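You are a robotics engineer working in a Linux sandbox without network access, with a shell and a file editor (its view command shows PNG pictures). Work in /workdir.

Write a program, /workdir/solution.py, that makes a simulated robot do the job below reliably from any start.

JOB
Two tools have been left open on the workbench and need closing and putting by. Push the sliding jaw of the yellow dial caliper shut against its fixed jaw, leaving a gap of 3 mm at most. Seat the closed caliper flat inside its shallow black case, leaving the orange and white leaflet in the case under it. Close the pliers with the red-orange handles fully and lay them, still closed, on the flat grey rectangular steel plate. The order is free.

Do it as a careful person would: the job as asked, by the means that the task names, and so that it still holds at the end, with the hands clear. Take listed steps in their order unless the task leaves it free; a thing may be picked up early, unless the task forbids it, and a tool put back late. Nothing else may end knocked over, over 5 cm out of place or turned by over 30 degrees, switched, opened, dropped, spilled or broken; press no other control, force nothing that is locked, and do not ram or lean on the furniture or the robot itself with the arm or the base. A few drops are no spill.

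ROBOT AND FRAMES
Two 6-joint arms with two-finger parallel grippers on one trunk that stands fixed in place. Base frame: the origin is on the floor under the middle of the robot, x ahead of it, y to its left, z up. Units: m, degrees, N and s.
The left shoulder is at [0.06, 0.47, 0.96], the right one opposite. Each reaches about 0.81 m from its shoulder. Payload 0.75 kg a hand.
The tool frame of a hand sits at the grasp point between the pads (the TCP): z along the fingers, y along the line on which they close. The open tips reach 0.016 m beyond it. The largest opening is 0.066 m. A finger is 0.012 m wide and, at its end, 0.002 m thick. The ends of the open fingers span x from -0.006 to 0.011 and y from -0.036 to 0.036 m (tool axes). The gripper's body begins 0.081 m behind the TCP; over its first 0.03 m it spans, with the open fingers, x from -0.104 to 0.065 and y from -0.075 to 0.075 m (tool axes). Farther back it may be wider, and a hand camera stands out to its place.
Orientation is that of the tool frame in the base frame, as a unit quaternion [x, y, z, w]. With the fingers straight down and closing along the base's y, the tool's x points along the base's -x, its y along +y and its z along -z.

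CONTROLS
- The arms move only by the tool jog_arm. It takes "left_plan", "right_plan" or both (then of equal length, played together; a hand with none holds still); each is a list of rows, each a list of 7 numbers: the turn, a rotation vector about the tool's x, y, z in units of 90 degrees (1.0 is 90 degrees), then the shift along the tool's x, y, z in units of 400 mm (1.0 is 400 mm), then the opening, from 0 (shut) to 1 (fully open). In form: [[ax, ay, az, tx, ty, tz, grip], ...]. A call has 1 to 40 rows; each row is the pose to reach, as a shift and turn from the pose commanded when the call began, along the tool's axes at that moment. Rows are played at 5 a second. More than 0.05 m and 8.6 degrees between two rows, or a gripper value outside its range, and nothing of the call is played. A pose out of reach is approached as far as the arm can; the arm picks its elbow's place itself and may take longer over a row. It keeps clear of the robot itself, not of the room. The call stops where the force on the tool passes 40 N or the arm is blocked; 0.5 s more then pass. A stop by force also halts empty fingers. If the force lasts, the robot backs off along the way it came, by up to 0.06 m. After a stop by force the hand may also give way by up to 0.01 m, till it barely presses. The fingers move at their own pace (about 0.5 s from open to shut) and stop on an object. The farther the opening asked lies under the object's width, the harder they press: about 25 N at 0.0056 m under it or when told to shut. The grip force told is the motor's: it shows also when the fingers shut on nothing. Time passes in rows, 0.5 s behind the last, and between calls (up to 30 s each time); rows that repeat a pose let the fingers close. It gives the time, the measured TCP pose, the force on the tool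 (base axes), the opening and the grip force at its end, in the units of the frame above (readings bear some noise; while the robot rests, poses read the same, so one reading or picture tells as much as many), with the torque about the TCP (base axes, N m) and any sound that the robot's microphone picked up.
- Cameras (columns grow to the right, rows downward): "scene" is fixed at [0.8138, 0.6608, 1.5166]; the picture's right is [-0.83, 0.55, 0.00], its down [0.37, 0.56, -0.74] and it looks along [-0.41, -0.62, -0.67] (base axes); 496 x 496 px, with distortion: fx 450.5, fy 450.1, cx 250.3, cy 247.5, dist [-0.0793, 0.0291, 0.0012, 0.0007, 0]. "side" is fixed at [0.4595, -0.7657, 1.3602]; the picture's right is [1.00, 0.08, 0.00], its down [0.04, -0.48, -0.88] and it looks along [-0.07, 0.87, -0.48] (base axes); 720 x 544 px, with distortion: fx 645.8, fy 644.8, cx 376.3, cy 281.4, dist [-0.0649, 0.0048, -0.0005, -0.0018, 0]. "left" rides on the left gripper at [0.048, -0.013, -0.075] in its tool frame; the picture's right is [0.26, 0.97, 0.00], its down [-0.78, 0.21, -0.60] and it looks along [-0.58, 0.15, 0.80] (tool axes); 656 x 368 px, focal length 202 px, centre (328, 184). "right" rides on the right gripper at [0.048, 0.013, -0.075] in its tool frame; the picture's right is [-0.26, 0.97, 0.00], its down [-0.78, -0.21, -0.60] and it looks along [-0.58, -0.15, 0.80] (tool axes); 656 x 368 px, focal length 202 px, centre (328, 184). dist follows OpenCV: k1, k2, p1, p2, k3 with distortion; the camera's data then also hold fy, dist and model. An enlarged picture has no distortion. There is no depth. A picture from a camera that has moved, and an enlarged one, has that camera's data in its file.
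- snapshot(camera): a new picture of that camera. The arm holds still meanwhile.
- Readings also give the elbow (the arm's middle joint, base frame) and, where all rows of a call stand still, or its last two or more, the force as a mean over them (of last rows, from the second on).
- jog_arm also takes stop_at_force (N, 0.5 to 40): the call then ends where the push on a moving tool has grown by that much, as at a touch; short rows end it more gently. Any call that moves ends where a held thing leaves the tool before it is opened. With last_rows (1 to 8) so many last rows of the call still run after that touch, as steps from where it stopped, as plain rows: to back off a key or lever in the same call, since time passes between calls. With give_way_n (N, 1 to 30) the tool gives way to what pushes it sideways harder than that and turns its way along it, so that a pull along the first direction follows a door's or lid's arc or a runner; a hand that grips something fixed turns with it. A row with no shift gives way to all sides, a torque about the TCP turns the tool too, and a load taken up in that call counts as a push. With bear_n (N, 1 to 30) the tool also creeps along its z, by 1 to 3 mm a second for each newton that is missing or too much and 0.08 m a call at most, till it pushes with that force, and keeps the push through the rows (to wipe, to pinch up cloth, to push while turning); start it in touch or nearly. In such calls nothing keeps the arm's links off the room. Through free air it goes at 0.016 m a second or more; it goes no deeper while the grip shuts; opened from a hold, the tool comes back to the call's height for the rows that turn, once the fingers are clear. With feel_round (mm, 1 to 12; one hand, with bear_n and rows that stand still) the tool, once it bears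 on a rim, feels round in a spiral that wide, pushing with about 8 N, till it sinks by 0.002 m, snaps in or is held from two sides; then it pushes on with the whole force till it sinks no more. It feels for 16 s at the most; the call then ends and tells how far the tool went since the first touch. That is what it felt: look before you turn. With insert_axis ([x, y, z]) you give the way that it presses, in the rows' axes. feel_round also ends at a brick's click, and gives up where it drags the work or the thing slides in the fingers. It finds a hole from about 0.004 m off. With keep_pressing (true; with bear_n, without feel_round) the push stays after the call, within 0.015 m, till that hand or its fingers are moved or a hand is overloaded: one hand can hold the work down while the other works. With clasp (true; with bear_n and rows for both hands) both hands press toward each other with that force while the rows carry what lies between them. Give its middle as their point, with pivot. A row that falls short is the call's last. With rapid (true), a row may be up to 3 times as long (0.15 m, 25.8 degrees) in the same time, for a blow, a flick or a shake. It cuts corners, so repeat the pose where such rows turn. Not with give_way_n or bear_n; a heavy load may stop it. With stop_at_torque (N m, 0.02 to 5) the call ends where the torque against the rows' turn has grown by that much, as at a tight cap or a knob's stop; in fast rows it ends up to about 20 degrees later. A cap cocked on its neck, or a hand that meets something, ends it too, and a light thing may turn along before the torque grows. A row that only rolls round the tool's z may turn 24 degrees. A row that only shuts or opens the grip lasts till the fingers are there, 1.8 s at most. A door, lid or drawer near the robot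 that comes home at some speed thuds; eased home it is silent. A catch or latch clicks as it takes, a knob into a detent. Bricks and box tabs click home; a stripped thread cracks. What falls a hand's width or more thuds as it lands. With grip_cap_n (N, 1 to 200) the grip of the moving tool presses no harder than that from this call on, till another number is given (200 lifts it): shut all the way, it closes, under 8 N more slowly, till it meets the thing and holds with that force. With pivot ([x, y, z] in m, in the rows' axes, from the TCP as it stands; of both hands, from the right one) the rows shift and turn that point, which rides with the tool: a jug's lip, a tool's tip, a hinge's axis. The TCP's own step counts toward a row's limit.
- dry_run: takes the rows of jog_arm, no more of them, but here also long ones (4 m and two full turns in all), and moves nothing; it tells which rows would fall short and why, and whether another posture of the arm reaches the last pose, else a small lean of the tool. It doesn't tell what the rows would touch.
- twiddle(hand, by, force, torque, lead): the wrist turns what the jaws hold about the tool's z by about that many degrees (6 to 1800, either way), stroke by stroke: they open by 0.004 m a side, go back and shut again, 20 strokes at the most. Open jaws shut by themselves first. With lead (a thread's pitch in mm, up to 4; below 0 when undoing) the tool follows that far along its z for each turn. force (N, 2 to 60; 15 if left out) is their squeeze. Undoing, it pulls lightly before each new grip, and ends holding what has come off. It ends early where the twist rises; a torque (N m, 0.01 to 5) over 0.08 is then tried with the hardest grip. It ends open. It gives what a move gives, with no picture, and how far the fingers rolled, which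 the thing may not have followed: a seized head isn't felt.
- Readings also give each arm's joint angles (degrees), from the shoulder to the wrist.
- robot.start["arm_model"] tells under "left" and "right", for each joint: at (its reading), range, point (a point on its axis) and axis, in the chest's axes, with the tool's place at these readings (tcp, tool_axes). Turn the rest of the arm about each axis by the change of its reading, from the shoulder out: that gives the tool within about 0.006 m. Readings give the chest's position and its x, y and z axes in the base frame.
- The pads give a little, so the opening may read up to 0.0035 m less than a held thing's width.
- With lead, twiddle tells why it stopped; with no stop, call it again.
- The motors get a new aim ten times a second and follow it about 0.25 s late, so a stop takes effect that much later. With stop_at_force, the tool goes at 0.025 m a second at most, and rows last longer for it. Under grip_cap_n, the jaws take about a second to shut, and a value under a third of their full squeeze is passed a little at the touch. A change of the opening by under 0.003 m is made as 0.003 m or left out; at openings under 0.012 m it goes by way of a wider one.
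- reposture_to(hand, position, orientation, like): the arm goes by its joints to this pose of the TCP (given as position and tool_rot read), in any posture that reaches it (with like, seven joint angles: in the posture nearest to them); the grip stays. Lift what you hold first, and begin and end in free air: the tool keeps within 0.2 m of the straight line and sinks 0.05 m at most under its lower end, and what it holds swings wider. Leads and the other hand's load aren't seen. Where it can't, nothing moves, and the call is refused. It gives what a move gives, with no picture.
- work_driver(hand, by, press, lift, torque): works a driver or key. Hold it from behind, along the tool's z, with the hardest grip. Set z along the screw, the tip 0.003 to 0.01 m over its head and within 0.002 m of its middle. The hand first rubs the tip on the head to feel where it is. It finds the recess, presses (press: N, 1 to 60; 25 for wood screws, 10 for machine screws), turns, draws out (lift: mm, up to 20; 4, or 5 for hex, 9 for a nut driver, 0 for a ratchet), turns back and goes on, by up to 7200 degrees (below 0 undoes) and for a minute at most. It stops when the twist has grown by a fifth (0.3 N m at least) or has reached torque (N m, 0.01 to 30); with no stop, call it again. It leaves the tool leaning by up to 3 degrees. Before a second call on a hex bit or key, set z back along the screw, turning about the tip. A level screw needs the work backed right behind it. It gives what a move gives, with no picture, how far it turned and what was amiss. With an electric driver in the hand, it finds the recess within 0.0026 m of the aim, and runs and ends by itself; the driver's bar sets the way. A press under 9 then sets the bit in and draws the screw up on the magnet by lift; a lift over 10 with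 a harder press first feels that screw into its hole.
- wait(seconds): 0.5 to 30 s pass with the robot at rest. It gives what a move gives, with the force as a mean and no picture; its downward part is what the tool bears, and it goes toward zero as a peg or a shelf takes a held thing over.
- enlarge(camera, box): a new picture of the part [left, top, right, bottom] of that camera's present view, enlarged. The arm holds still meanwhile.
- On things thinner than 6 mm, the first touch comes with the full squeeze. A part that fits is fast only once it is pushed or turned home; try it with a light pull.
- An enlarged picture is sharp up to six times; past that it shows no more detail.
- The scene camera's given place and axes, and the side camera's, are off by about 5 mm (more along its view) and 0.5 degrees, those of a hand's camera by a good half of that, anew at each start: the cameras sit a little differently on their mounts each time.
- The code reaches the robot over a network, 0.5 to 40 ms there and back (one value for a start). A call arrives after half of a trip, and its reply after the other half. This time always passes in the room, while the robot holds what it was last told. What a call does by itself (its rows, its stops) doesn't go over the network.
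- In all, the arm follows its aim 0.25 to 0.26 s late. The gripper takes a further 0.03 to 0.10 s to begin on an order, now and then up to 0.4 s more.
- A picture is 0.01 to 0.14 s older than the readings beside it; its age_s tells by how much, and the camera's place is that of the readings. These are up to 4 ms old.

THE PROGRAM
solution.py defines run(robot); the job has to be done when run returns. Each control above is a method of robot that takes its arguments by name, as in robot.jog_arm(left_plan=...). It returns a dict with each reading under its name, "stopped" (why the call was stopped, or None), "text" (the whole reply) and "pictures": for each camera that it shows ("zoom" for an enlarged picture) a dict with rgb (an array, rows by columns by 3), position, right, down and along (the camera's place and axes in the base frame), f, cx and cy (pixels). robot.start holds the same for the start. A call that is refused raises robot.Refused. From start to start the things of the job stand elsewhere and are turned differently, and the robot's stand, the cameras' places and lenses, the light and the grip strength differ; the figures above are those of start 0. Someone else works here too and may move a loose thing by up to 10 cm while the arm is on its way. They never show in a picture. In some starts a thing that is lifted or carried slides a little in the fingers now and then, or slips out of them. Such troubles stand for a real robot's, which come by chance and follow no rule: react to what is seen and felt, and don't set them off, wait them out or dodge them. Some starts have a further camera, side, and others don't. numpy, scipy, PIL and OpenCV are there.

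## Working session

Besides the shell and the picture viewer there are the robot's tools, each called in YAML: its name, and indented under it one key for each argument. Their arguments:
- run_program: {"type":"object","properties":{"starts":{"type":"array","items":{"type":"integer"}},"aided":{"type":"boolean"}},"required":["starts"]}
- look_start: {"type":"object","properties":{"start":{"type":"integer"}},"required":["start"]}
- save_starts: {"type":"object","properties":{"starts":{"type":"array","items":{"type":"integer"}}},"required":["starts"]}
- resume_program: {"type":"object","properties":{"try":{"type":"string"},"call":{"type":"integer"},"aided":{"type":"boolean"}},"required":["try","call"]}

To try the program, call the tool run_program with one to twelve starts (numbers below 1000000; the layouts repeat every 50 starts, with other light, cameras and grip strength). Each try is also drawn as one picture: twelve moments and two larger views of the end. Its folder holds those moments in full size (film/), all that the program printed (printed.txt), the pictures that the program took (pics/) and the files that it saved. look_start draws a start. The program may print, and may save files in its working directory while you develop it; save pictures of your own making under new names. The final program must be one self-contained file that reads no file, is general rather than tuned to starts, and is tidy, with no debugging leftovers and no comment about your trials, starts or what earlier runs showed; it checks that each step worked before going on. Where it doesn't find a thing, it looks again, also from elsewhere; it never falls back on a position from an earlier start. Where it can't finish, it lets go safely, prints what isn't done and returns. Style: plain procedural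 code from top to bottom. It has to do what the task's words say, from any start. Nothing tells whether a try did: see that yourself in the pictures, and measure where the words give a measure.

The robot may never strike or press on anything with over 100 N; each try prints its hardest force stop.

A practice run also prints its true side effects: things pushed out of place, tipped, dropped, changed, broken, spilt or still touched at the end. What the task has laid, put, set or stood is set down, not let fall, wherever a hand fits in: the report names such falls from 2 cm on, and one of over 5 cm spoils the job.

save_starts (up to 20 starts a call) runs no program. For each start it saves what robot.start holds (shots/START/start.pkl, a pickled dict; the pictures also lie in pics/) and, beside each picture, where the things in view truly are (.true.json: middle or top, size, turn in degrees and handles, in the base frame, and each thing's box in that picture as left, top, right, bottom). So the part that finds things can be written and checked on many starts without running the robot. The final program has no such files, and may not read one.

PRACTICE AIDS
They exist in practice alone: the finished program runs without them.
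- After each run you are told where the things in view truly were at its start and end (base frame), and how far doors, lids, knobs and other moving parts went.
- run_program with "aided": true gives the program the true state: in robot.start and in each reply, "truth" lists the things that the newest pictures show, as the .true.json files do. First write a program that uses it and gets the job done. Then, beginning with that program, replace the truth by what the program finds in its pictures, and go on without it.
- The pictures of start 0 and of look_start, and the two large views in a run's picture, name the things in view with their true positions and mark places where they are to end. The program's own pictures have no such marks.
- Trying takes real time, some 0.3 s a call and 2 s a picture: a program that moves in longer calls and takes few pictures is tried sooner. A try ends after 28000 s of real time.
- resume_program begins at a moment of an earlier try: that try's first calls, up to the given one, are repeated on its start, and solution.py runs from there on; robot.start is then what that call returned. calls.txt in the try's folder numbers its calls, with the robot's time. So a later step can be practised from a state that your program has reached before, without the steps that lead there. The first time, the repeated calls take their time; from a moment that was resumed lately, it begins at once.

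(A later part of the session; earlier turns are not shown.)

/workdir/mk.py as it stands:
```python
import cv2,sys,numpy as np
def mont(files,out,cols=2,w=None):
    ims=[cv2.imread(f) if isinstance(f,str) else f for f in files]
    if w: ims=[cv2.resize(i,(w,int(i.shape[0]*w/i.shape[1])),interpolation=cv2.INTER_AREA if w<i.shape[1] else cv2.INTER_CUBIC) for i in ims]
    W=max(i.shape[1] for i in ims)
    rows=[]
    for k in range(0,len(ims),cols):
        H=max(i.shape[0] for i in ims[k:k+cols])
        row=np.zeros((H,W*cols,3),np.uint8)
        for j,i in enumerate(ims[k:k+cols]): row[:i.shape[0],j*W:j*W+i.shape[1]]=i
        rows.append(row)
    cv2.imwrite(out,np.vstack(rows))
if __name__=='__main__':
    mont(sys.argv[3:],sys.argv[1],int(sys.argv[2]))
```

run_program:
  starts: [40,41,42,43,44,45,46,47,48,49]

```text
start 40: the program ran to its end; ended at 220 s after 201 calls; force stops 0; side effects: none; picture: runs/019_start40/film.png
truly, at the start (base frame, m): caliper slide middle [0.398, -0.005, 0.866], slid to 0.06 (shut 0.0, open 0.135); dial caliper middle [0.415, -0.011, 0.863], turned 31.0 degrees; caliper case top [0.518, -0.235, 0.864], turned -93.0 degrees; pliers handle middle [0.371, 0.362, 0.866], turned to 30.0 degrees (shut 0.0, open 32.0); pliers middle [0.393, 0.332, 0.866], turned 38.0 degrees; steel plate middle [0.727, 0.255, 0.863], turned -2.0 degrees; instruction leaflet middle [0.527, -0.202, 0.864], its own corners [[0.562, -0.266, 0.863], [0.568, -0.14, 0.864], [0.492, -0.137, 0.864], [0.486, -0.263, 0.865]], 100% lying open; caliper case middle [0.518, -0.235, 0.865], turned -93.0 degrees; big nut middle [0.4, 0.43, 0.864], turned -50.0 degrees; wire brush middle [0.606, 0.22, 0.88], turned -88.0 degrees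; long bolt middle [0.442, 0.481, 0.865], turned 20.0 degrees; big nut middle [0.51, 0.435, 0.864], turned -90.0 degrees; big nut middle [0.492, 0.455, 0.864], turned -70.0 degrees; hammer middle [0.648, -0.14, 0.876], turned -93.0 degrees
truly, at the end (base frame, m): caliper slide middle [0.503, -0.307, 0.87], slid to 0.0 (shut 0.0, open 0.135); dial caliper middle [0.521, -0.236, 0.867], turned 86.0 degrees; caliper case top [0.518, -0.236, 0.864], turned -93.0 degrees; pliers handle middle [0.725, 0.266, 0.872], turned to 0.0 degrees (shut 0.0, open 32.0); pliers middle [0.729, 0.25, 0.872], turned -18.0 degrees; steel plate middle [0.727, 0.255, 0.863], turned -2.0 degrees; big nut middle [0.4, 0.43, 0.864], turned -50.0 degrees; caliper case middle [0.518, -0.236, 0.865], turned -93.0 degrees; instruction leaflet middle [0.528, -0.204, 0.864], its own corners [[0.562, -0.269, 0.863], [0.569, -0.143, 0.864], [0.493, -0.139, 0.864], [0.486, -0.265, 0.865]], 100% lying open; long bolt middle [0.442, 0.481, 0.865], turned 20.0 degrees
truly, parts that move: caliper slide slides from 0 (shut) to 135 (open) mm: 60 at the start, -0 to 62 on the way, 0 at the end; pliers handle turns from 0 (shut) to 32 (open) degrees: 30 at the start, -0 to 30 on the way, 0 at the end; dial needle turns from 0 (shut) to 360 (open) degrees: 2160 at the start, -0 to 2231.6 on the way, 0 at the end; bracket bolt turns from 0 (shut) to 200 (open) degrees: 0 at the start, 0 to 0 on the way, 0 at the end; left workbench drawer slides from 0 (shut) to 544 (open) mm: 0 at the start, 0 to 0 on the way, 0 at the end; started screw turns from 0 (shut) to 1656 (open) degrees: 0 at the start, 0 to 0 on the way, 0 at the end; started nail slides from 0 (shut) to 24 (open) mm: 0 at the start, 0 to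 0 on the way, 0 at the end; right workbench drawer slides from 0 (shut) to 544 (open) mm: 0 at the start, 0 to 0 on the way, 0 at the end
Done with the caliper: shut and in the case.
Done with the pliers: shut and on the plate.

start 41: the program ran to its end; ended at 200 s after 179 calls; force stops 0; side effects: none; picture: runs/019_start41/film.png
truly, at the start (base frame, m): caliper slide middle [0.356, -0.164, 0.866], slid to 0.06 (shut 0.0, open 0.135); dial caliper middle [0.344, -0.177, 0.863], turned -84.0 degrees; caliper case top [0.494, -0.169, 0.864], turned -90.0 degrees; pliers handle middle [0.494, 0.088, 0.866], turned to 30.0 degrees (shut 0.0, open 32.0); pliers middle [0.459, 0.073, 0.866], turned -65.0 degrees; steel plate middle [0.67, 0.29, 0.863], turned -81.0 degrees; caliper case middle [0.494, -0.169, 0.865], turned -90.0 degrees; instruction leaflet middle [0.502, -0.136, 0.864], its own corners [[0.54, -0.199, 0.864], [0.54, -0.073, 0.864], [0.464, -0.073, 0.864], [0.464, -0.199, 0.865]], 100% lying open; hammer middle [0.598, -0.14, 0.876], turned -93.0 degrees; wire brush middle [0.556, 0.22, 0.88], turned -88.0 degrees; big nut middle [0.35, 0.43, 0.864], turned -50.0 degrees; started screw middle [0.7, -0.19, 0.902], turned to 0.0 degrees (shut 0.0, open 1656.0); pine batten middle [0.705, -0.13, 0.882], turned -95.0 degrees; started nail middle [0.71, -0.07, 0.911], slid to 0.0 (shut 0.0, open 0.024); cross screwdriver middle [0.575, -0.43, 0.875], turned 98.0 degrees; big nut middle [0.46, 0.435, 0.864], turned -90.0 degrees
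truly, at the end (base frame, m): caliper slide middle [0.486, -0.24, 0.87], slid to 0.0001 (shut 0.0, open 0.135); dial caliper middle [0.499, -0.168, 0.867], turned 90.0 degrees; caliper case top [0.495, -0.169, 0.864], turned -91.0 degrees; pliers handle middle [0.672, 0.302, 0.872], turned to 0.0 degrees (shut 0.0, open 32.0); pliers middle [0.666, 0.286, 0.872], turned -51.0 degrees; steel plate middle [0.67, 0.29, 0.863], turned -81.0 degrees; big nut middle [0.35, 0.43, 0.864], turned -50.0 degrees; caliper case middle [0.495, -0.169, 0.865], turned -91.0 degrees; long bolt middle [0.391, 0.481, 0.865], turned 20.0 degrees; instruction leaflet middle [0.503, -0.136, 0.864], its own corners [[0.541, -0.2, 0.864], [0.542, -0.074, 0.864], [0.466, -0.073, 0.864], [0.465, -0.199, 0.865]], 100% lying open; big nut middle [0.442, 0.455, 0.864], turned -70.0 degrees; big nut middle [0.46, 0.435, 0.864], turned -90.0 degrees; wire brush middle [0.556, 0.22, 0.88], turned -88.0 degrees
truly, parts that move: caliper slide slides from 0 (shut) to 135 (open) mm: 60 at the start, -0 to 60 on the way, 0.1 at the end; pliers handle turns from 0 (shut) to 32 (open) degrees: 30 at the start, -0 to 30 on the way, 0 at the end; started screw turns from 0 (shut) to 1656 (open) degrees: 0 at the start, 0 to 0 on the way, 0 at the end; started nail slides from 0 (shut) to 24 (open) mm: 0 at the start, 0 to 0 on the way, 0 at the end; dial needle turns from 0 (shut) to 360 (open) degrees: 2160 at the start, -0 to 2160 on the way, 2.9 at the end; bracket bolt turns from 0 (shut) to 200 (open) degrees: 0 at the start, 0 to 0 on the way, 0 at the end; left workbench drawer slides from 0 (shut) to 544 (open) mm: 0 at the start, 0 to 0 on the way, 0 at the end; ultrasonic bath timer knob turns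 from 0 (shut) to 270 (open) degrees: 0 at the start, 0 to 0 on the way, 0 at the end
Done with the caliper: shut and in the case.
Done with the pliers: shut and on the plate.

start 42: the program ran to its end; ended at 208 s after 189 calls; force stops 0; side effects: none; picture: runs/019_start42/film.png
truly, at the start (base frame, m): caliper slide middle [0.345, -0.186, 0.866], slid to 0.06 (shut 0.0, open 0.135); dial caliper middle [0.33, -0.196, 0.863], turned -100.0 degrees; caliper case top [0.444, -0.169, 0.864], turned -90.0 degrees; pliers handle middle [0.313, 0.165, 0.866], turned to 30.0 degrees (shut 0.0, open 32.0); pliers middle [0.351, 0.16, 0.866], turned 86.0 degrees; steel plate middle [0.644, 0.271, 0.863], turned 110.0 degrees; dial needle middle [0.351, -0.189, 0.873], turned to 2160.0 degrees (shut 0.0, open 360.0); wire brush middle [0.506, 0.22, 0.88], turned -88.0 degrees; instruction leaflet middle [0.452, -0.136, 0.864], its own corners [[0.49, -0.199, 0.864], [0.49, -0.073, 0.864], [0.414, -0.073, 0.864], [0.414, -0.2, 0.865]], 100% lying open; caliper case middle [0.444, -0.169, 0.865], turned -90.0 degrees; bracket bolt middle [0.607, 0.102, 0.882], turned to 0.0 degrees (shut 0.0, open 200.0); clamp bracket middle [0.615, 0.1, 0.885], turned -107.0 degrees; hammer middle [0.548, -0.14, 0.876], turned -93.0 degrees; big nut middle [0.3, 0.43, 0.864], turned -50.0 degrees; big nut middle [0.41, 0.435, 0.864], turned -90.0 degrees; big nut middle [0.392, 0.455, 0.864], turned -70.0 degrees
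truly, at the end (base frame, m): caliper slide middle [0.451, -0.097, 0.87], slid to 0.0 (shut 0.0, open 0.135); dial caliper middle [0.438, -0.169, 0.868], turned -90.0 degrees; caliper case top [0.443, -0.17, 0.864], turned -90.0 degrees; pliers handle middle [0.646, 0.282, 0.872], turned to 0.0 degrees (shut 0.0, open 32.0); pliers middle [0.644, 0.265, 0.872], turned -41.0 degrees; steel plate middle [0.644, 0.271, 0.863], turned 110.0 degrees; big nut middle [0.3, 0.43, 0.864], turned -50.0 degrees; caliper case middle [0.443, -0.17, 0.865], turned -90.0 degrees; instruction leaflet middle [0.45, -0.138, 0.864], its own corners [[0.488, -0.2, 0.864], [0.487, -0.074, 0.864], [0.411, -0.075, 0.864], [0.412, -0.201, 0.865]], 100% lying open; dial needle middle [0.457, -0.099, 0.877], turned to 0.0 degrees (shut 0.0, open 360.0); long bolt middle [0.342, 0.481, 0.865], turned 20.0 degrees; big nut middle [0.41, 0.435, 0.864], turned -90.0 degrees; big nut middle [0.392, 0.455, 0.864], turned -70.0 degrees; wire brush middle [0.506, 0.22, 0.88], turned -88.0 degrees; hammer middle [0.548, -0.14, 0.876], turned -93.0 degrees; long bolt middle [0.448, 0.468, 0.865], turned -98.0 degrees
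truly, parts that move: caliper slide slides from 0 (shut) to 135 (open) mm: 60 at the start, -0 to 60 on the way, 0 at the end; pliers handle turns from 0 (shut) to 32 (open) degrees: 30 at the start, -0 to 30 on the way, 0 at the end; dial needle turns from 0 (shut) to 360 (open) degrees: 2160 at the start, -0 to 2160 on the way, 0 at the end; bracket bolt turns from 0 (shut) to 200 (open) degrees: 0 at the start, 0 to 0 on the way, 0 at the end; started nail slides from 0 (shut) to 24 (open) mm: 0 at the start, 0 to 0 on the way, 0 at the end; ultrasonic bath timer knob turns from 0 (shut) to 270 (open) degrees: 0 at the start, 0 to 0 on the way, 0 at the end; ultrasonic bath power button slides from 0 (shut) to 2 (open) mm: -0 at the start, -0 to -0 on the way, -0 at the end; started screw turns from 0 (shut) to 1656 (open) degrees: 0 at the start, 0 to 0 on the way, 0 at the end
Done with the caliper: shut and in the case.
Done with the pliers: shut and on the plate.

start 43: the program ran to its end; ended at 234 s after 213 calls; force stops 0; side effects: none; picture: runs/019_start43/film.png
truly, at the start (base frame, m): caliper slide middle [0.287, -0.208, 0.866], slid to 0.06 (shut 0.0, open 0.135); dial caliper middle [0.272, -0.217, 0.863], turned -100.0 degrees; caliper case top [0.444, -0.169, 0.864], turned -90.0 degrees; pliers handle middle [0.248, 0.246, 0.866], turned to 30.0 degrees (shut 0.0, open 32.0); pliers middle [0.281, 0.264, 0.866], turned 121.0 degrees; steel plate middle [0.627, 0.278, 0.863], turned 0.0 degrees; instruction leaflet middle [0.452, -0.136, 0.864], its own corners [[0.49, -0.199, 0.864], [0.49, -0.073, 0.864], [0.414, -0.073, 0.864], [0.414, -0.2, 0.865]], 100% lying open; caliper case middle [0.444, -0.169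, 0.865], turned -90.0 degrees; wire brush middle [0.506, 0.22, 0.88], turned -88.0 degrees; hammer middle [0.548, -0.14, 0.876], turned -93.0 degrees; big nut middle [0.3, 0.43, 0.864], turned -50.0 degrees; big nut middle [0.41, 0.435, 0.864], turned -90.0 degrees; big nut middle [0.392, 0.455, 0.864], turned -70.0 degrees; long bolt middle [0.342, 0.481, 0.865], turned 20.0 degrees; bracket bolt middle [0.607, 0.102, 0.882], turned to 0.0 degrees (shut 0.0, open 200.0); started nail middle [0.66, -0.07, 0.911], slid to 0.0 (shut 0.0, open 0.024)
truly, at the end (base frame, m): caliper slide middle [0.449, -0.099, 0.87], slid to -0.0 (shut 0.0, open 0.135); dial caliper middle [0.435, -0.171, 0.868], turned -91.0 degrees; caliper case top [0.442, -0.172, 0.864], turned -90.0 degrees; pliers handle middle [0.636, 0.265, 0.872], turned to 0.0 degrees (shut 0.0, open 32.0); pliers middle [0.634, 0.282, 0.872], turned 155.0 degrees; steel plate middle [0.627, 0.278, 0.863], turned 0.0 degrees; big nut middle [0.3, 0.43, 0.864], turned -50.0 degrees; caliper case middle [0.442, -0.172, 0.865], turned -90.0 degrees; instruction leaflet middle [0.45, -0.139, 0.866], its own corners [[0.488, -0.201, 0.874], [0.487, -0.076, 0.864], [0.411, -0.077, 0.864], [0.414, -0.203, 0.867]], 100% lying open; long bolt middle [0.342, 0.481, 0.865], turned 20.0 degrees; wire brush middle [0.506, 0.22, 0.88], turned -88.0 degrees; big nut middle [0.41, 0.435, 0.864], turned -90.0 degrees; big nut middle [0.392, 0.455, 0.864], turned -70.0 degrees; hammer middle [0.548, -0.14, 0.876], turned -93.0 degrees; long bolt middle [0.448, 0.468, 0.865], turned -98.0 degrees; long bolt middle [0.397, 0.518, 0.865], turned -138.0 degrees
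truly, parts that move: caliper slide slides from 0 (shut) to 135 (open) mm: 60 at the start, -0 to 60 on the way, -0 at the end; pliers handle turns from 0 (shut) to 32 (open) degrees: 30 at the start, -0 to 30 on the way, 0 at the end; bracket bolt turns from 0 (shut) to 200 (open) degrees: 0 at the start, 0 to 0 on the way, 0 at the end; started nail slides from 0 (shut) to 24 (open) mm: 0 at the start, 0 to 0 on the way, 0 at the end; dial needle turns from 0 (shut) to 360 (open) degrees: 2160 at the start, -0 to 2160 on the way, -0 at the end; ultrasonic bath timer knob turns from 0 (shut) to 270 (open) degrees: 0 at the start, 0 to 0 on the way, 0 at the end; ultrasonic bath power button slides from 0 (shut) to 2 (open) mm: -0 at the start, -0 to -0 on the way, -0 at the end; started screw turns from 0 (shut) to 1656 (open) degrees: 0 at the start, 0 to 0 on the way, 0 at the end
Done with the caliper: shut and in the case.
Done with the pliers: shut and on the plate.

start 44: the program ran to its end; ended at 223 s after 204 calls; force stops 0; side effects: none; picture: runs/019_start44/film.png
truly, at the start (base frame, m): caliper slide middle [0.356, -0.101, 0.866], slid to 0.06 (shut 0.0, open 0.135); dial caliper middle [0.342, -0.112, 0.863], turned -90.0 degrees; caliper case top [0.494, -0.119, 0.864], turned -90.0 degrees; pliers handle middle [0.431, 0.125, 0.866], turned to 30.0 degrees (shut 0.0, open 32.0); pliers middle [0.414, 0.159, 0.866], turned -151.0 degrees; steel plate middle [0.662, 0.324, 0.863], turned 103.0 degrees; dial needle middle [0.362, -0.102, 0.873], turned to 2160.0 degrees (shut 0.0, open 360.0); caliper case middle [0.494, -0.119, 0.865], turned -90.0 degrees; instruction leaflet middle [0.502, -0.086, 0.864],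 its own corners [[0.54, -0.15, 0.864], [0.54, -0.023, 0.864], [0.464, -0.023, 0.864], [0.464, -0.15, 0.865]], 100% lying open; wire brush middle [0.556, 0.27, 0.88], turned -88.0 degrees; hammer middle [0.598, -0.09, 0.876], turned -93.0 degrees; big nut middle [0.35, 0.48, 0.864], turned -50.0 degrees; bracket bolt middle [0.657, 0.152, 0.882], turned to 0.0 degrees (shut 0.0, open 200.0); clamp bracket middle [0.665, 0.15, 0.885], turned -107.0 degrees; big nut middle [0.46, 0.485, 0.864], turned -90.0 degrees; big nut middle [0.442, 0.505, 0.864], turned -70.0 degrees
truly, at the end (base frame, m): caliper slide middle [0.485, -0.192, 0.87], slid to 0.0 (shut 0.0, open 0.135); dial caliper middle [0.498, -0.12, 0.867], turned 90.0 degrees; caliper case top [0.494, -0.121, 0.864], turned -91.0 degrees; pliers handle middle [0.665, 0.31, 0.872], turned to 0.0 degrees (shut 0.0, open 32.0); pliers middle [0.669, 0.326, 0.872], turned 133.0 degrees; steel plate middle [0.662, 0.324, 0.863], turned 103.0 degrees; big nut middle [0.35, 0.48, 0.864], turned -50.0 degrees; caliper case middle [0.494, -0.121, 0.865], turned -91.0 degrees; instruction leaflet middle [0.503, -0.088, 0.864], its own corners [[0.541, -0.151, 0.864], [0.541, -0.025, 0.864], [0.465, -0.024, 0.864], [0.465, -0.15, 0.865]], 100% lying open; wire brush middle [0.556, 0.27, 0.88], turned -88.0 degrees; long bolt middle [0.392, 0.531, 0.865], turned 20.0 degrees
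truly, parts that move: caliper slide slides from 0 (shut) to 135 (open) mm: 60 at the start, -0 to 60 on the way, 0 at the end; pliers handle turns from 0 (shut) to 32 (open) degrees: 30 at the start, -0 to 30 on the way, 0 at the end; dial needle turns from 0 (shut) to 360 (open) degrees: 2160 at the start, -0 to 2160 on the way, 0 at the end; bracket bolt turns from 0 (shut) to 200 (open) degrees: 0 at the start, 0 to 0 on the way, 0 at the end; started nail slides from 0 (shut) to 24 (open) mm: 0 at the start, 0 to 0 on the way, 0 at the end; started screw turns from 0 (shut) to 1656 (open) degrees: 0 at the start, 0 to 0 on the way, 0 at the end; ultrasonic bath power button slides from 0 (shut) to 2 (open) mm: -0 at the start, -0 to -0 on the way, -0 at the end; ultrasonic bath timer knob turns from 0 (shut) to 270 (open) degrees: 0 at the start, 0 to 0 on the way, 0 at the end
Done with the caliper: shut and in the case.
Done with the pliers: shut and on the plate.

start 45: the program ran to its end; ended at 195 s after 173 calls; force stops 0; side effects: none; picture: runs/019_start45/film.png
truly, at the start (base frame, m): caliper slide middle [0.349, -0.197, 0.866], slid to 0.06 (shut 0.0, open 0.135); dial caliper middle [0.344, -0.214, 0.863], turned -58.0 degrees; caliper case top [0.494, -0.219, 0.864], turned -90.0 degrees; pliers handle middle [0.448, 0.117, 0.866], turned to 30.0 degrees (shut 0.0, open 32.0); pliers middle [0.41, 0.115, 0.866], turned -84.0 degrees; steel plate middle [0.674, 0.229, 0.863], turned 105.0 degrees; instruction leaflet middle [0.502, -0.186, 0.864], its own corners [[0.54, -0.249, 0.864], [0.54, -0.123, 0.864], [0.464, -0.123, 0.864], [0.464, -0.249, 0.865]], 100% lying open; wire brush middle [0.556, 0.17, 0.88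], turned -88.0 degrees; caliper case middle [0.494, -0.219, 0.865], turned -90.0 degrees; bracket bolt middle [0.657, 0.052, 0.882], turned to 0.0 degrees (shut 0.0, open 200.0); big nut middle [0.35, 0.38, 0.864], turned -50.0 degrees; hammer middle [0.598, -0.19, 0.876], turned -93.0 degrees; big nut middle [0.46, 0.385, 0.864], turned -90.0 degrees; clamp bracket middle [0.665, 0.05, 0.885], turned -107.0 degrees; big nut middle [0.442, 0.405, 0.864], turned -70.0 degrees; long bolt middle [0.391, 0.431, 0.865], turned 20.0 degrees
truly, at the end (base frame, m): caliper slide middle [0.503, -0.146, 0.87], slid to 0.0 (shut 0.0, open 0.135); dial caliper middle [0.491, -0.218, 0.868], turned -89.0 degrees; caliper case top [0.495, -0.219, 0.864], turned -91.0 degrees; pliers handle middle [0.676, 0.24, 0.872], turned to 0.0 degrees (shut 0.0, open 32.0); pliers middle [0.672, 0.223, 0.872], turned -46.0 degrees; steel plate middle [0.674, 0.229, 0.863], turned 105.0 degrees; big nut middle [0.35, 0.38, 0.864], turned -50.0 degrees; long bolt middle [0.391, 0.431, 0.865], turned 20.0 degrees; caliper case middle [0.495, -0.219, 0.865], turned -91.0 degrees; big nut middle [0.442, 0.405, 0.864], turned -70.0 degrees; instruction leaflet middle [0.506, -0.193, 0.864], its own corners [[0.545, -0.255, 0.864], [0.543, -0.129, 0.864], [0.467, -0.13, 0.864], [0.469, -0.257, 0.865]], 100% lying open; big nut middle [0.46, 0.385, 0.864], turned -90.0 degrees; vice screw bar middle [0.21, 0.6, 0.906], turned to 0.0 degrees (shut 0.0, open 200.0); vice jaw middle [0.285, 0.6, 0.93], slid to 0.0 (shut 0.0, open 0.08); long bolt middle [0.447, 0.468, 0.865], turned -138.0 degrees; wire brush middle [0.556, 0.17, 0.88], turned -88.0 degrees
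truly, parts that move: caliper slide slides from 0 (shut) to 135 (open) mm: 60 at the start, -0 to 60 on the way, 0 at the end; pliers handle turns from 0 (shut) to 32 (open) degrees: 30 at the start, -0 to 30 on the way, 0 at the end; bracket bolt turns from 0 (shut) to 200 (open) degrees: 0 at the start, 0 to 0 on the way, 0 at the end; started nail slides from 0 (shut) to 24 (open) mm: 0 at the start, 0 to 0 on the way, 0 at the end; vice screw bar turns from 0 (shut) to 200 (open) degrees: 0 at the start, 0 to 0 on the way, 0 at the end; vice jaw slides from 0 (shut) to 80 (open) mm: 0 at the start, 0 to 0 on the way, 0 at the end; dial needle turns from 0 (shut) to 360 (open) degrees: 2160 at the start, -0 to 2160 on the way, 0 at the end; started screw turns from 0 (shut) to 1656 (open) degrees: 0 at the start, 0 to 0 on the way, 0 at the end
Done with the caliper: shut and in the case.
Done with the pliers: shut and on the plate.

start 46: the program ran to its end; ended at 234 s after 208 calls; force stops 0; side effects: none; picture: runs/019_start46/film.png
truly, at the start (base frame, m): caliper slide middle [0.367, -0.104, 0.866], slid to 0.06 (shut 0.0, open 0.135); dial caliper middle [0.367, -0.122, 0.863], turned -42.0 degrees; caliper case top [0.331, 0.144, 0.864], turned 84.0 degrees; pliers handle middle [0.364, 0.347, 0.866], turned to 30.0 degrees (shut 0.0, open 32.0); pliers middle [0.365, 0.31, 0.866], turned 5.0 degrees; steel plate middle [0.693, 0.328, 0.863], turned 2.0 degrees; big nut middle [0.46, 0.485, 0.864], turned -90.0 degrees; big nut middle [0.442, 0.505, 0.864], turned -70.0 degrees; big nut middle [0.35, 0.48, 0.864], turned -50.0 degrees; long bolt middle [0.498, 0.518, 0.865], turned -98.0 degrees; long bolt middle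 [0.391, 0.531, 0.865], turned 20.0 degrees; cross screwdriver middle [0.575, -0.38, 0.875], turned 98.0 degrees; long bolt middle [0.447, 0.568, 0.865], turned -138.0 degrees; long bolt middle [0.532, 0.548, 0.865], turned -76.0 degrees; sprocket middle [0.6, 0.51, 0.868], turned -90.0 degrees; wire brush middle [0.556, 0.27, 0.88], turned -88.0 degrees
truly, at the end (base frame, m): caliper slide middle [0.316, 0.075, 0.87], slid to 0.0001 (shut 0.0, open 0.135); dial caliper middle [0.336, 0.145, 0.868], turned 84.0 degrees; caliper case top [0.331, 0.144, 0.864], turned 84.0 degrees; pliers handle middle [0.684, 0.341, 0.872], turned to 0.0 degrees (shut 0.0, open 32.0); pliers middle [0.69, 0.325, 0.872], turned -13.0 degrees; steel plate middle [0.693, 0.328, 0.863], turned 2.0 degrees; caliper case middle [0.331, 0.144, 0.865], turned 84.0 degrees; instruction leaflet middle [0.321, 0.112, 0.864], its own corners [[0.29, 0.179, 0.864], [0.276, 0.054, 0.864], [0.352, 0.045, 0.864], [0.366, 0.17, 0.865]], 100% lying open; big nut middle [0.35, 0.48, 0.864], turned -50.0 degrees; wire brush middle [0.556, 0.27, 0.88], turned -88.0 degrees; long bolt middle [0.391, 0.531, 0.865], turned 20.0 degrees
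truly, parts that move: caliper slide slides from 0 (shut) to 135 (open) mm: 60 at the start, -0 to 61.7 on the way, 0.1 at the end; pliers handle turns from 0 (shut) to 32 (open) degrees: 30 at the start, -0 to 30 on the way, 0 at the end; right workbench drawer slides from 0 (shut) to 544 (open) mm: 0 at the start, 0 to 0 on the way, 0 at the end; dial needle turns from 0 (shut) to 360 (open) degrees: 2160 at the start, -0 to 2222.2 on the way, 4.3 at the end; left workbench drawer slides from 0 (shut) to 544 (open) mm: 0 at the start, 0 to 0 on the way, 0 at the end; started nail slides from 0 (shut) to 24 (open) mm: 0 at the start, 0 to 0 on the way, 0 at the end; bracket bolt turns from 0 (shut) to 200 (open) degrees: 0 at the start, 0 to 0 on the way, 0 at the end; started screw turns from 0 (shut) to 1656 (open) degrees: 0 at the start, 0 to 0 on the way, 0 at the end
Done with the caliper: shut and in the case.
Done with the pliers: shut and on the plate.

start 47: the program ran to its end; ended at 222 s after 195 calls; force stops 0; side effects: none; picture: runs/019_start47/film.png
truly, at the start (base frame, m): caliper slide middle [0.366, -0.165, 0.866], slid to 0.06 (shut 0.0, open 0.135); dial caliper middle [0.355, -0.179, 0.863], turned -76.0 degrees; caliper case top [0.494, -0.119, 0.864], turned -90.0 degrees; pliers handle middle [0.387, 0.26, 0.866], turned to 30.0 degrees (shut 0.0, open 32.0); pliers middle [0.393, 0.297, 0.866], turned 173.0 degrees; steel plate middle [0.67, 0.34, 0.863], turned -81.0 degrees; instruction leaflet middle [0.502, -0.086, 0.864], its own corners [[0.54, -0.15, 0.864], [0.54, -0.023, 0.864], [0.464, -0.023, 0.864], [0.464, -0.15, 0.865]], 100% lying open; caliper case middle [0.494, -0.119, 0.865], turned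 -90.0 degrees; hammer middle [0.598, -0.09, 0.876], turned -93.0 degrees; wire brush middle [0.556, 0.27, 0.88], turned -88.0 degrees; big nut middle [0.35, 0.48, 0.864], turned -50.0 degrees; big nut middle [0.46, 0.485, 0.864], turned -90.0 degrees; long bolt middle [0.392, 0.531, 0.865], turned 20.0 degrees; big nut middle [0.442, 0.505, 0.864], turned -70.0 degrees
truly, at the end (base frame, m): caliper slide middle [0.483, -0.192, 0.87], slid to -0.0 (shut 0.0, open 0.135); dial caliper middle [0.499, -0.121, 0.867], turned 88.0 degrees; caliper case top [0.492, -0.122, 0.864], turned -91.0 degrees; pliers handle middle [0.671, 0.326, 0.872], turned to 0.0 degrees (shut 0.0, open 32.0); pliers middle [0.677, 0.342, 0.872], turned 129.0 degrees; steel plate middle [0.67, 0.34, 0.863], turned -81.0 degrees; big nut middle [0.35, 0.48, 0.864], turned -50.0 degrees; caliper case middle [0.492, -0.122, 0.865], turned -91.0 degrees; instruction leaflet middle [0.501, -0.09, 0.864], its own corners [[0.538, -0.154, 0.864], [0.541, -0.027, 0.864], [0.465, -0.026, 0.864], [0.462, -0.152, 0.865]], 100% lying open; wire brush middle [0.556, 0.27, 0.88], turned -88.0 degrees; long bolt middle [0.392, 0.531, 0.865], turned 20.0 degrees
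truly, parts that move: caliper slide slides from 0 (shut) to 135 (open) mm: 60 at the start, -0 to 60 on the way, -0 at the end; pliers handle turns from 0 (shut) to 32 (open) degrees: 30 at the start, -0 to 30 on the way, 0 at the end; dial needle turns from 0 (shut) to 360 (open) degrees: 2160 at the start, -0 to 2160 on the way, -0 at the end; bracket bolt turns from 0 (shut) to 200 (open) degrees: 0 at the start, 0 to 0 on the way, 0 at the end; started nail slides from 0 (shut) to 24 (open) mm: 0 at the start, 0 to 0 on the way, 0 at the end; ultrasonic bath power button slides from 0 (shut) to 2 (open) mm: -0 at the start, -0 to -0 on the way, -0 at the end; ultrasonic bath timer knob turns from 0 (shut) to 270 (open) degrees: 0 at the start, 0 to 0 on the way, 0 at the end; started screw turns from 0 (shut) to 1656 (open) degrees: 0 at the start, 0 to 0 on the way, 0 at the end
Done with the caliper: shut and in the case.
Done with the pliers: shut and on the plate.

start 48: the program ran to its end; ended at 224 s after 208 calls; force stops 0; side effects: none; picture: runs/019_start48/film.png
truly, at the start (base frame, m): caliper slide middle [0.436, -0.038, 0.866], slid to 0.06 (shut 0.0, open 0.135); dial caliper middle [0.449, -0.027, 0.863], turned 87.0 degrees; caliper case top [0.544, -0.219, 0.864], turned -90.0 degrees; pliers handle middle [0.413, 0.147, 0.866], turned to 30.0 degrees (shut 0.0, open 32.0); pliers middle [0.431, 0.179, 0.866], turned 153.0 degrees; steel plate middle [0.709, 0.204, 0.863], turned -93.0 degrees; instruction leaflet middle [0.552, -0.186, 0.864], its own corners [[0.59, -0.25, 0.864], [0.59, -0.123, 0.864], [0.514, -0.123, 0.864], [0.514, -0.25, 0.865]], 100% lying open; caliper case middle [0.544, -0.219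, 0.865], turned -90.0 degrees; big nut middle [0.4, 0.38, 0.864], turned -50.0 degrees; long bolt middle [0.442, 0.431, 0.865], turned 20.0 degrees; wire brush middle [0.606, 0.17, 0.88], turned -88.0 degrees; big nut middle [0.51, 0.385, 0.864], turned -90.0 degrees; hammer middle [0.648, -0.19, 0.876], turned -93.0 degrees; big nut middle [0.492, 0.405, 0.864], turned -70.0 degrees; long bolt middle [0.548, 0.418, 0.865], turned -98.0 degrees; long bolt middle [0.497, 0.468, 0.865], turned -138.0 degrees
truly, at the end (base frame, m): caliper slide middle [0.535, -0.292, 0.87], slid to 0.0 (shut 0.0, open 0.135); dial caliper middle [0.549, -0.22, 0.867], turned 90.0 degrees; caliper case top [0.544, -0.219, 0.864], turned -90.0 degrees; pliers handle middle [0.702, 0.212, 0.872], turned to 0.0 degrees (shut 0.0, open 32.0); pliers middle [0.707, 0.229, 0.872], turned 131.0 degrees; steel plate middle [0.709, 0.204, 0.863], turned -93.0 degrees; big nut middle [0.4, 0.38, 0.864], turned -50.0 degrees; long bolt middle [0.442, 0.431, 0.865], turned 20.0 degrees; vice screw bar middle [0.26, 0.6, 0.906], turned to 0.0 degrees (shut 0.0, open 200.0); big nut middle [0.492, 0.405, 0.864], turned -70.0 degrees; big nut middle [0.51, 0.385, 0.864], turned -90.0 degrees; caliper case middle [0.544, -0.219, 0.865], turned -90.0 degrees; vice jaw middle [0.335, 0.6, 0.93], slid to 0.0 (shut 0.0, open 0.08); instruction leaflet middle [0.552, -0.186, 0.864], its own corners [[0.59, -0.25, 0.864], [0.59, -0.123, 0.864], [0.514, -0.123, 0.864], [0.514, -0.25, 0.865]], 100% lying open
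truly, parts that move: caliper slide slides from 0 (shut) to 135 (open) mm: 60 at the start, -0 to 63.1 on the way, 0 at the end; pliers handle turns from 0 (shut) to 32 (open) degrees: 30 at the start, -0 to 30 on the way, 0 at the end; vice screw bar turns from 0 (shut) to 200 (open) degrees: 0 at the start, 0 to 0 on the way, 0 at the end; bracket bolt turns from 0 (shut) to 200 (open) degrees: 0 at the start, 0 to 0 on the way, 0 at the end; dial needle turns from 0 (shut) to 360 (open) degrees: 2160 at the start, -0 to 2273.3 on the way, 0.6 at the end; left workbench drawer slides from 0 (shut) to 544 (open) mm: 0 at the start, 0 to 0 on the way, 0 at the end; started screw turns from 0 (shut) to 1656 (open) degrees: 0 at the start, 0 to 0 on the way, 0 at the end; started nail slides from 0 (shut) to 24 (open) mm: 0 at the start, 0 to 0 on the way, 0 at the end
Done with the caliper: shut and in the case.
Done with the pliers: shut and on the plate.

start 49: the program ran to its end; ended at 227 s after 202 calls; force stops 0; side effects: none; picture: runs/019_start49/film.png
truly, at the start (base frame, m): caliper slide middle [0.406, -0.151, 0.866], slid to 0.06 (shut 0.0, open 0.135); dial caliper middle [0.392, -0.162, 0.863], turned -90.0 degrees; caliper case top [0.505, -0.134, 0.864], turned -84.0 degrees; pliers handle middle [0.451, 0.176, 0.866], turned to 30.0 degrees (shut 0.0, open 32.0); pliers middle [0.457, 0.213, 0.866], turned 174.0 degrees; steel plate middle [0.706, 0.268, 0.863], turned -95.0 degrees; instruction leaflet middle [0.509, -0.1, 0.864], its own corners [[0.553, -0.159, 0.863], [0.54, -0.034, 0.864], [0.465, -0.042, 0.864], [0.478, -0.167, 0.865]], 100% lying open; caliper case middle [0.505, -0.134, 0.865], turned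 -84.0 degrees; big nut middle [0.4, 0.43, 0.864], turned -50.0 degrees; wire brush middle [0.606, 0.22, 0.88], turned -88.0 degrees; big nut middle [0.51, 0.435, 0.864], turned -90.0 degrees; long bolt middle [0.442, 0.481, 0.865], turned 20.0 degrees; big nut middle [0.492, 0.455, 0.864], turned -70.0 degrees; hammer middle [0.648, -0.14, 0.876], turned -93.0 degrees
truly, at the end (base frame, m): caliper slide middle [0.501, -0.209, 0.87], slid to 0.0 (shut 0.0, open 0.135); dial caliper middle [0.508, -0.136, 0.867], turned 95.0 degrees; caliper case top [0.505, -0.134, 0.864], turned -84.0 degrees; pliers handle middle [0.693, 0.262, 0.872], turned to 0.0 degrees (shut 0.0, open 32.0); pliers middle [0.7, 0.277, 0.872], turned 123.0 degrees; steel plate middle [0.706, 0.268, 0.863], turned -95.0 degrees; big nut middle [0.4, 0.43, 0.864], turned -50.0 degrees; caliper case middle [0.505, -0.134, 0.865], turned -84.0 degrees; instruction leaflet middle [0.509, -0.1, 0.864], its own corners [[0.554, -0.159, 0.863], [0.54, -0.034, 0.864], [0.465, -0.042, 0.864], [0.478, -0.167, 0.865]], 100% lying open; long bolt middle [0.442, 0.481, 0.865], turned 20.0 degrees
truly, parts that move: caliper slide slides from 0 (shut) to 135 (open) mm: 60 at the start, -0 to 60 on the way, 0 at the end; pliers handle turns from 0 (shut) to 32 (open) degrees: 30 at the start, -0 to 30 on the way, 0 at the end; dial needle turns from 0 (shut) to 360 (open) degrees: 2160 at the start, -0 to 2160 on the way, 0.1 at the end; bracket bolt turns from 0 (shut) to 200 (open) degrees: 0 at the start, 0 to 0 on the way, 0 at the end; left workbench drawer slides from 0 (shut) to 544 (open) mm: 0 at the start, 0 to 0 on the way, 0 at the end; started screw turns from 0 (shut) to 1656 (open)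 degrees: 0 at the start, 0 to 0 on the way, 0 at the end; started nail slides from 0 (shut) to 24 (open) mm: 0 at the start, 0 to 0 on the way, 0 at the end; right workbench drawer slides from 0 (shut) to 544 (open) mm: 0 at the start, 0 to 0 on the way, 0 at the end
Done with the caliper: shut and in the case.
Done with the pliers: shut and on the plate.
```

```bash
cd /workdir && cmp final.py solution.py && ls runs/019_start43/pics | grep png | tr '\n' ' ' && echo && ls runs/019_start43/film && head -c 900 runs/019_start43/calls.txt && echo && cat rp.py replay.py
```

```text
000_left.png 000_right.png 000_scene.png 000_side.png 003_zoom.png 004_zoom.png 005_zoom.png 006_zoom.png 007_zoom.png 008_zoom.png 009_zoom.png 010_zoom.png 014_left.png 018_left.png 023_left.png 027_left.png 034_right.png 038_right.png 043_right.png 047_right.png 049_zoom.png 050_zoom.png 051_zoom.png 052_zoom.png 056_right.png 060_right.png 082_right.png 086_right.png 087_zoom.png 097_zoom.png 098_zoom.png 099_zoom.png 100_zoom.png 104_right.png 105_zoom.png 108_right.png 109_zoom.png 126_right.png 127_zoom.png 131_right.png 132_zoom.png 143_right.png 144_zoom.png 157_right.png 163_right.png 167_zoom.png 168_zoom.png 169_zoom.png 170_zoom.png 172_zoom.png 173_zoom.png 176_left.png 180_left.png 193_left.png 196_left.png 197_zoom.png 206_left.png 207_zoom.png 215_left.png 216_zoom.png 228_left.png 234_left.png 237_zoom.png 238_zoom.png 239_zoom.png 240_zoom.png 242_zoom.png 243_zoom.png 
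00_0s.png
01_17s.png
02_36s.png
03_50s.png
04_70s.png
05_88s.png
06_108s.png
07_129s.png
08_153s.png
09_172s.png
10_204s.png
11_234s.png
1 1.6 s jog_arm
2 3.1 s jog_arm
3 3.2 s enlarge
4 3.2 s enlarge
5 3.2 s enlarge
6 3.3 s enlarge
7 3.3 s enlarge
8 3.4 s enlarge
9 3.4 s enlarge
10 3.5 s enlarge
11 6.7 s jog_arm
12 7.7 s wait
13 7.8 s snapshot
14 11.2 s jog_arm
15 12.2 s wait
16 12.2 s snapshot
17 17.3 s jog_arm
18 18.9 s jog_arm
19 20.0 s wait
20 20.0 s snapshot
21 24.7 s jog_arm
22 25.7 s wait
23 25.8 s snapshot
24 26.9 s jog_arm
25 27.6 s jog_arm
26 30.0 s jog_arm
27 31.9 s jog_arm
28 32.9 s wait
29 33.0 s snapshot
30 36.4 s jog_arm
31 37.4 s wait
32 37.5 s snapshot
33 42.4 s jog_arm
34 44.2 s jog_arm
35 45.2 s wait
36 45.2 s snapshot
37 49.8 s jog_arm
38 50.9 s wait
39 50.9 s snapshot
40 53.6 s jog_arm
41 53.6 s enlarge
42 53.6 s enlarge
43 54.5 s enlarge
44 58.7 s enlarge
45 61.2 s jog_arm
46 62.2 s wait
47 62.3 s snapshot
48 63.6 s jog_arm
49 64.7 s wait
50 64.7 s snapshot
51 66.2 s jog_arm
52 67.1 s jog_arm
53 67.
import sys,pickle,numpy as np,glob
from replay import Replay
from mk import mont
def replay(run,src=None):
    """returns namespace and list of fits (call index,name,views,guess,result,truth)"""
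    ns={}; exec(open(src or run+'/solution.py').read(),ns); fits=[]; R=Replay(run); f0=ns['fit_thing']
    def ft(views,name,guess,*a,**k):
        r=f0(views,name,guess,*a,**k); tru=R.log[R.i][2].get('truth')
        fits.append(dict(i=R.i,name=name,views=[dict(v,maps={}) for v in views],guess=guess,result=r,truth=tru)); return r
    ns['fit_thing']=ft
    try: ns['run'](R)
    except SystemExit as e: print(e)
    pickle.dump(fits,open(run+'/fits.pkl','wb'))
    return ns,fits
if __name__=='__main__':
    for r in sys.argv[1:]:
        ns,f=replay(r); print(r,[(x['i'],x['name']) for x in f])
"""replay.py RUN [exp file]: run solution source against the logged replies"""
import sys,pickle,glob,numpy as np
class Replay:
    class Refused(Exception): pass
        s.log=pickle.load(open(path+'/log.pkl','rb')); s.start=s.log[0][2]; s.i=0
    def __getattr__(s,name):
        def f(**k):
            s.i+=1
            if s.i>=len(s.log): raise SystemExit('log ended')
            n,a,r=s.log[s.i]
            if n!=name: raise SystemExit(f'diverged at {s.i}: {name} vs logged {n}')
            if isinstance(r,str): raise s.Refused(r)
            return r
        return f
```

View /workdir/runs/019_start43/film.png

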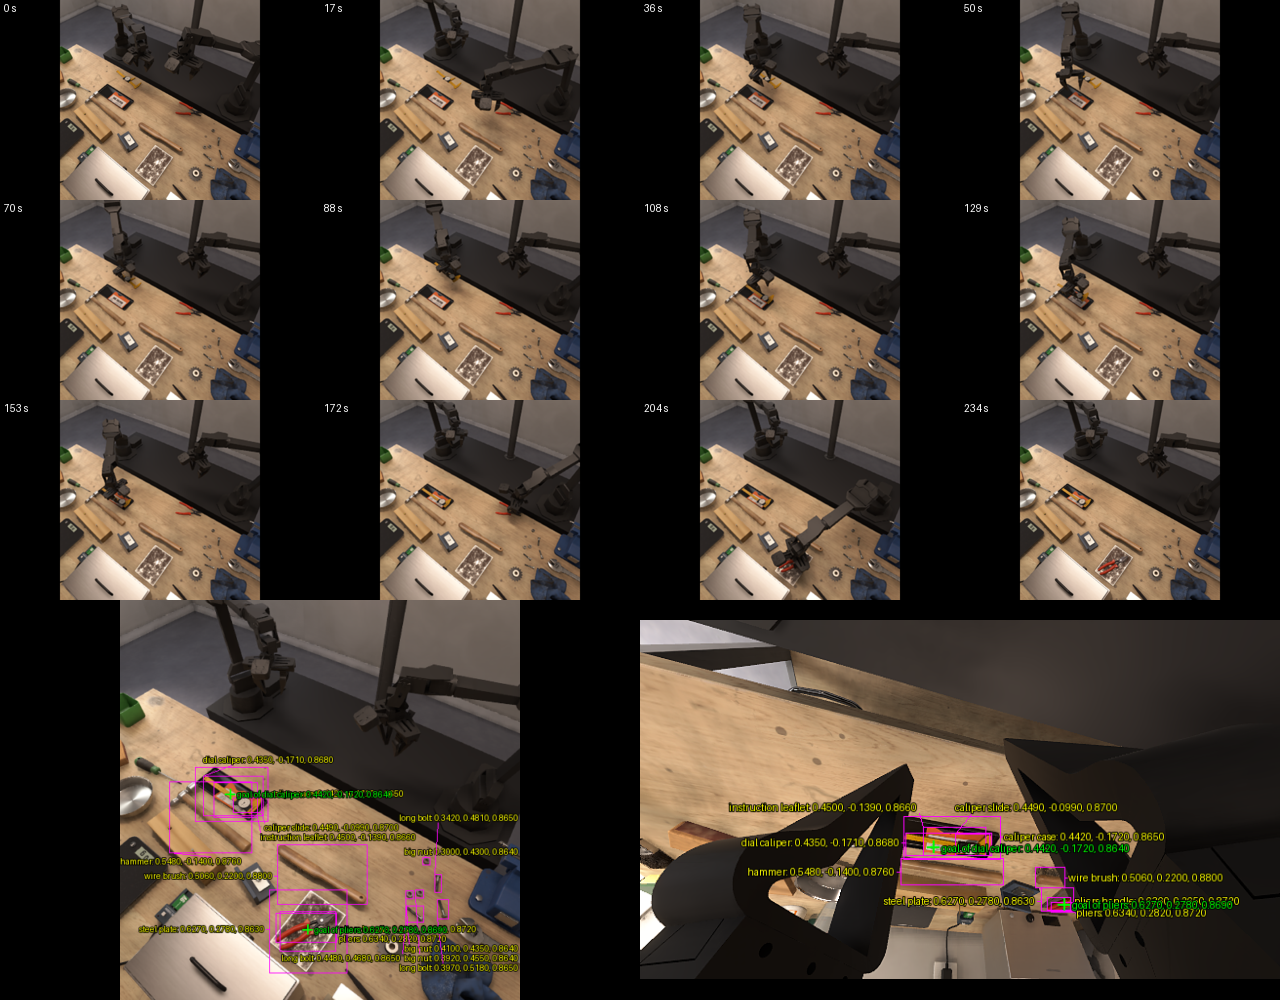

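```bash
cd /workdir && python - <<'EOF'
from PIL import Image, ImageDraw
d='runs/019_start43/pics/'
names=['104_right','108_right','126_right','131_right','143_right','157_right']
W,H=656,368
im=Image.new('RGB',(2*W,3*H+440))
for k,n in enumerate(names):
    p=Image.open(d+n+'.png').convert('RGB'); ImageDraw.Draw(p).text((4,4),n,fill=(0,255,255)); im.paste(p,((k%2)*W,(k//2)*H))
for k,n in enumerate(['132_zoom','144_zoom','240_zoom']):
    p=Image.open(d+n+'.png').convert('RGB'); p.thumbnail((436,436)); ImageDraw.Draw(p).text((4,4),n,fill=(0,255,255)); im.paste(p,(k*437,3*H))
im.save('v/a.png')
EOF
```

```text
(no output)
```

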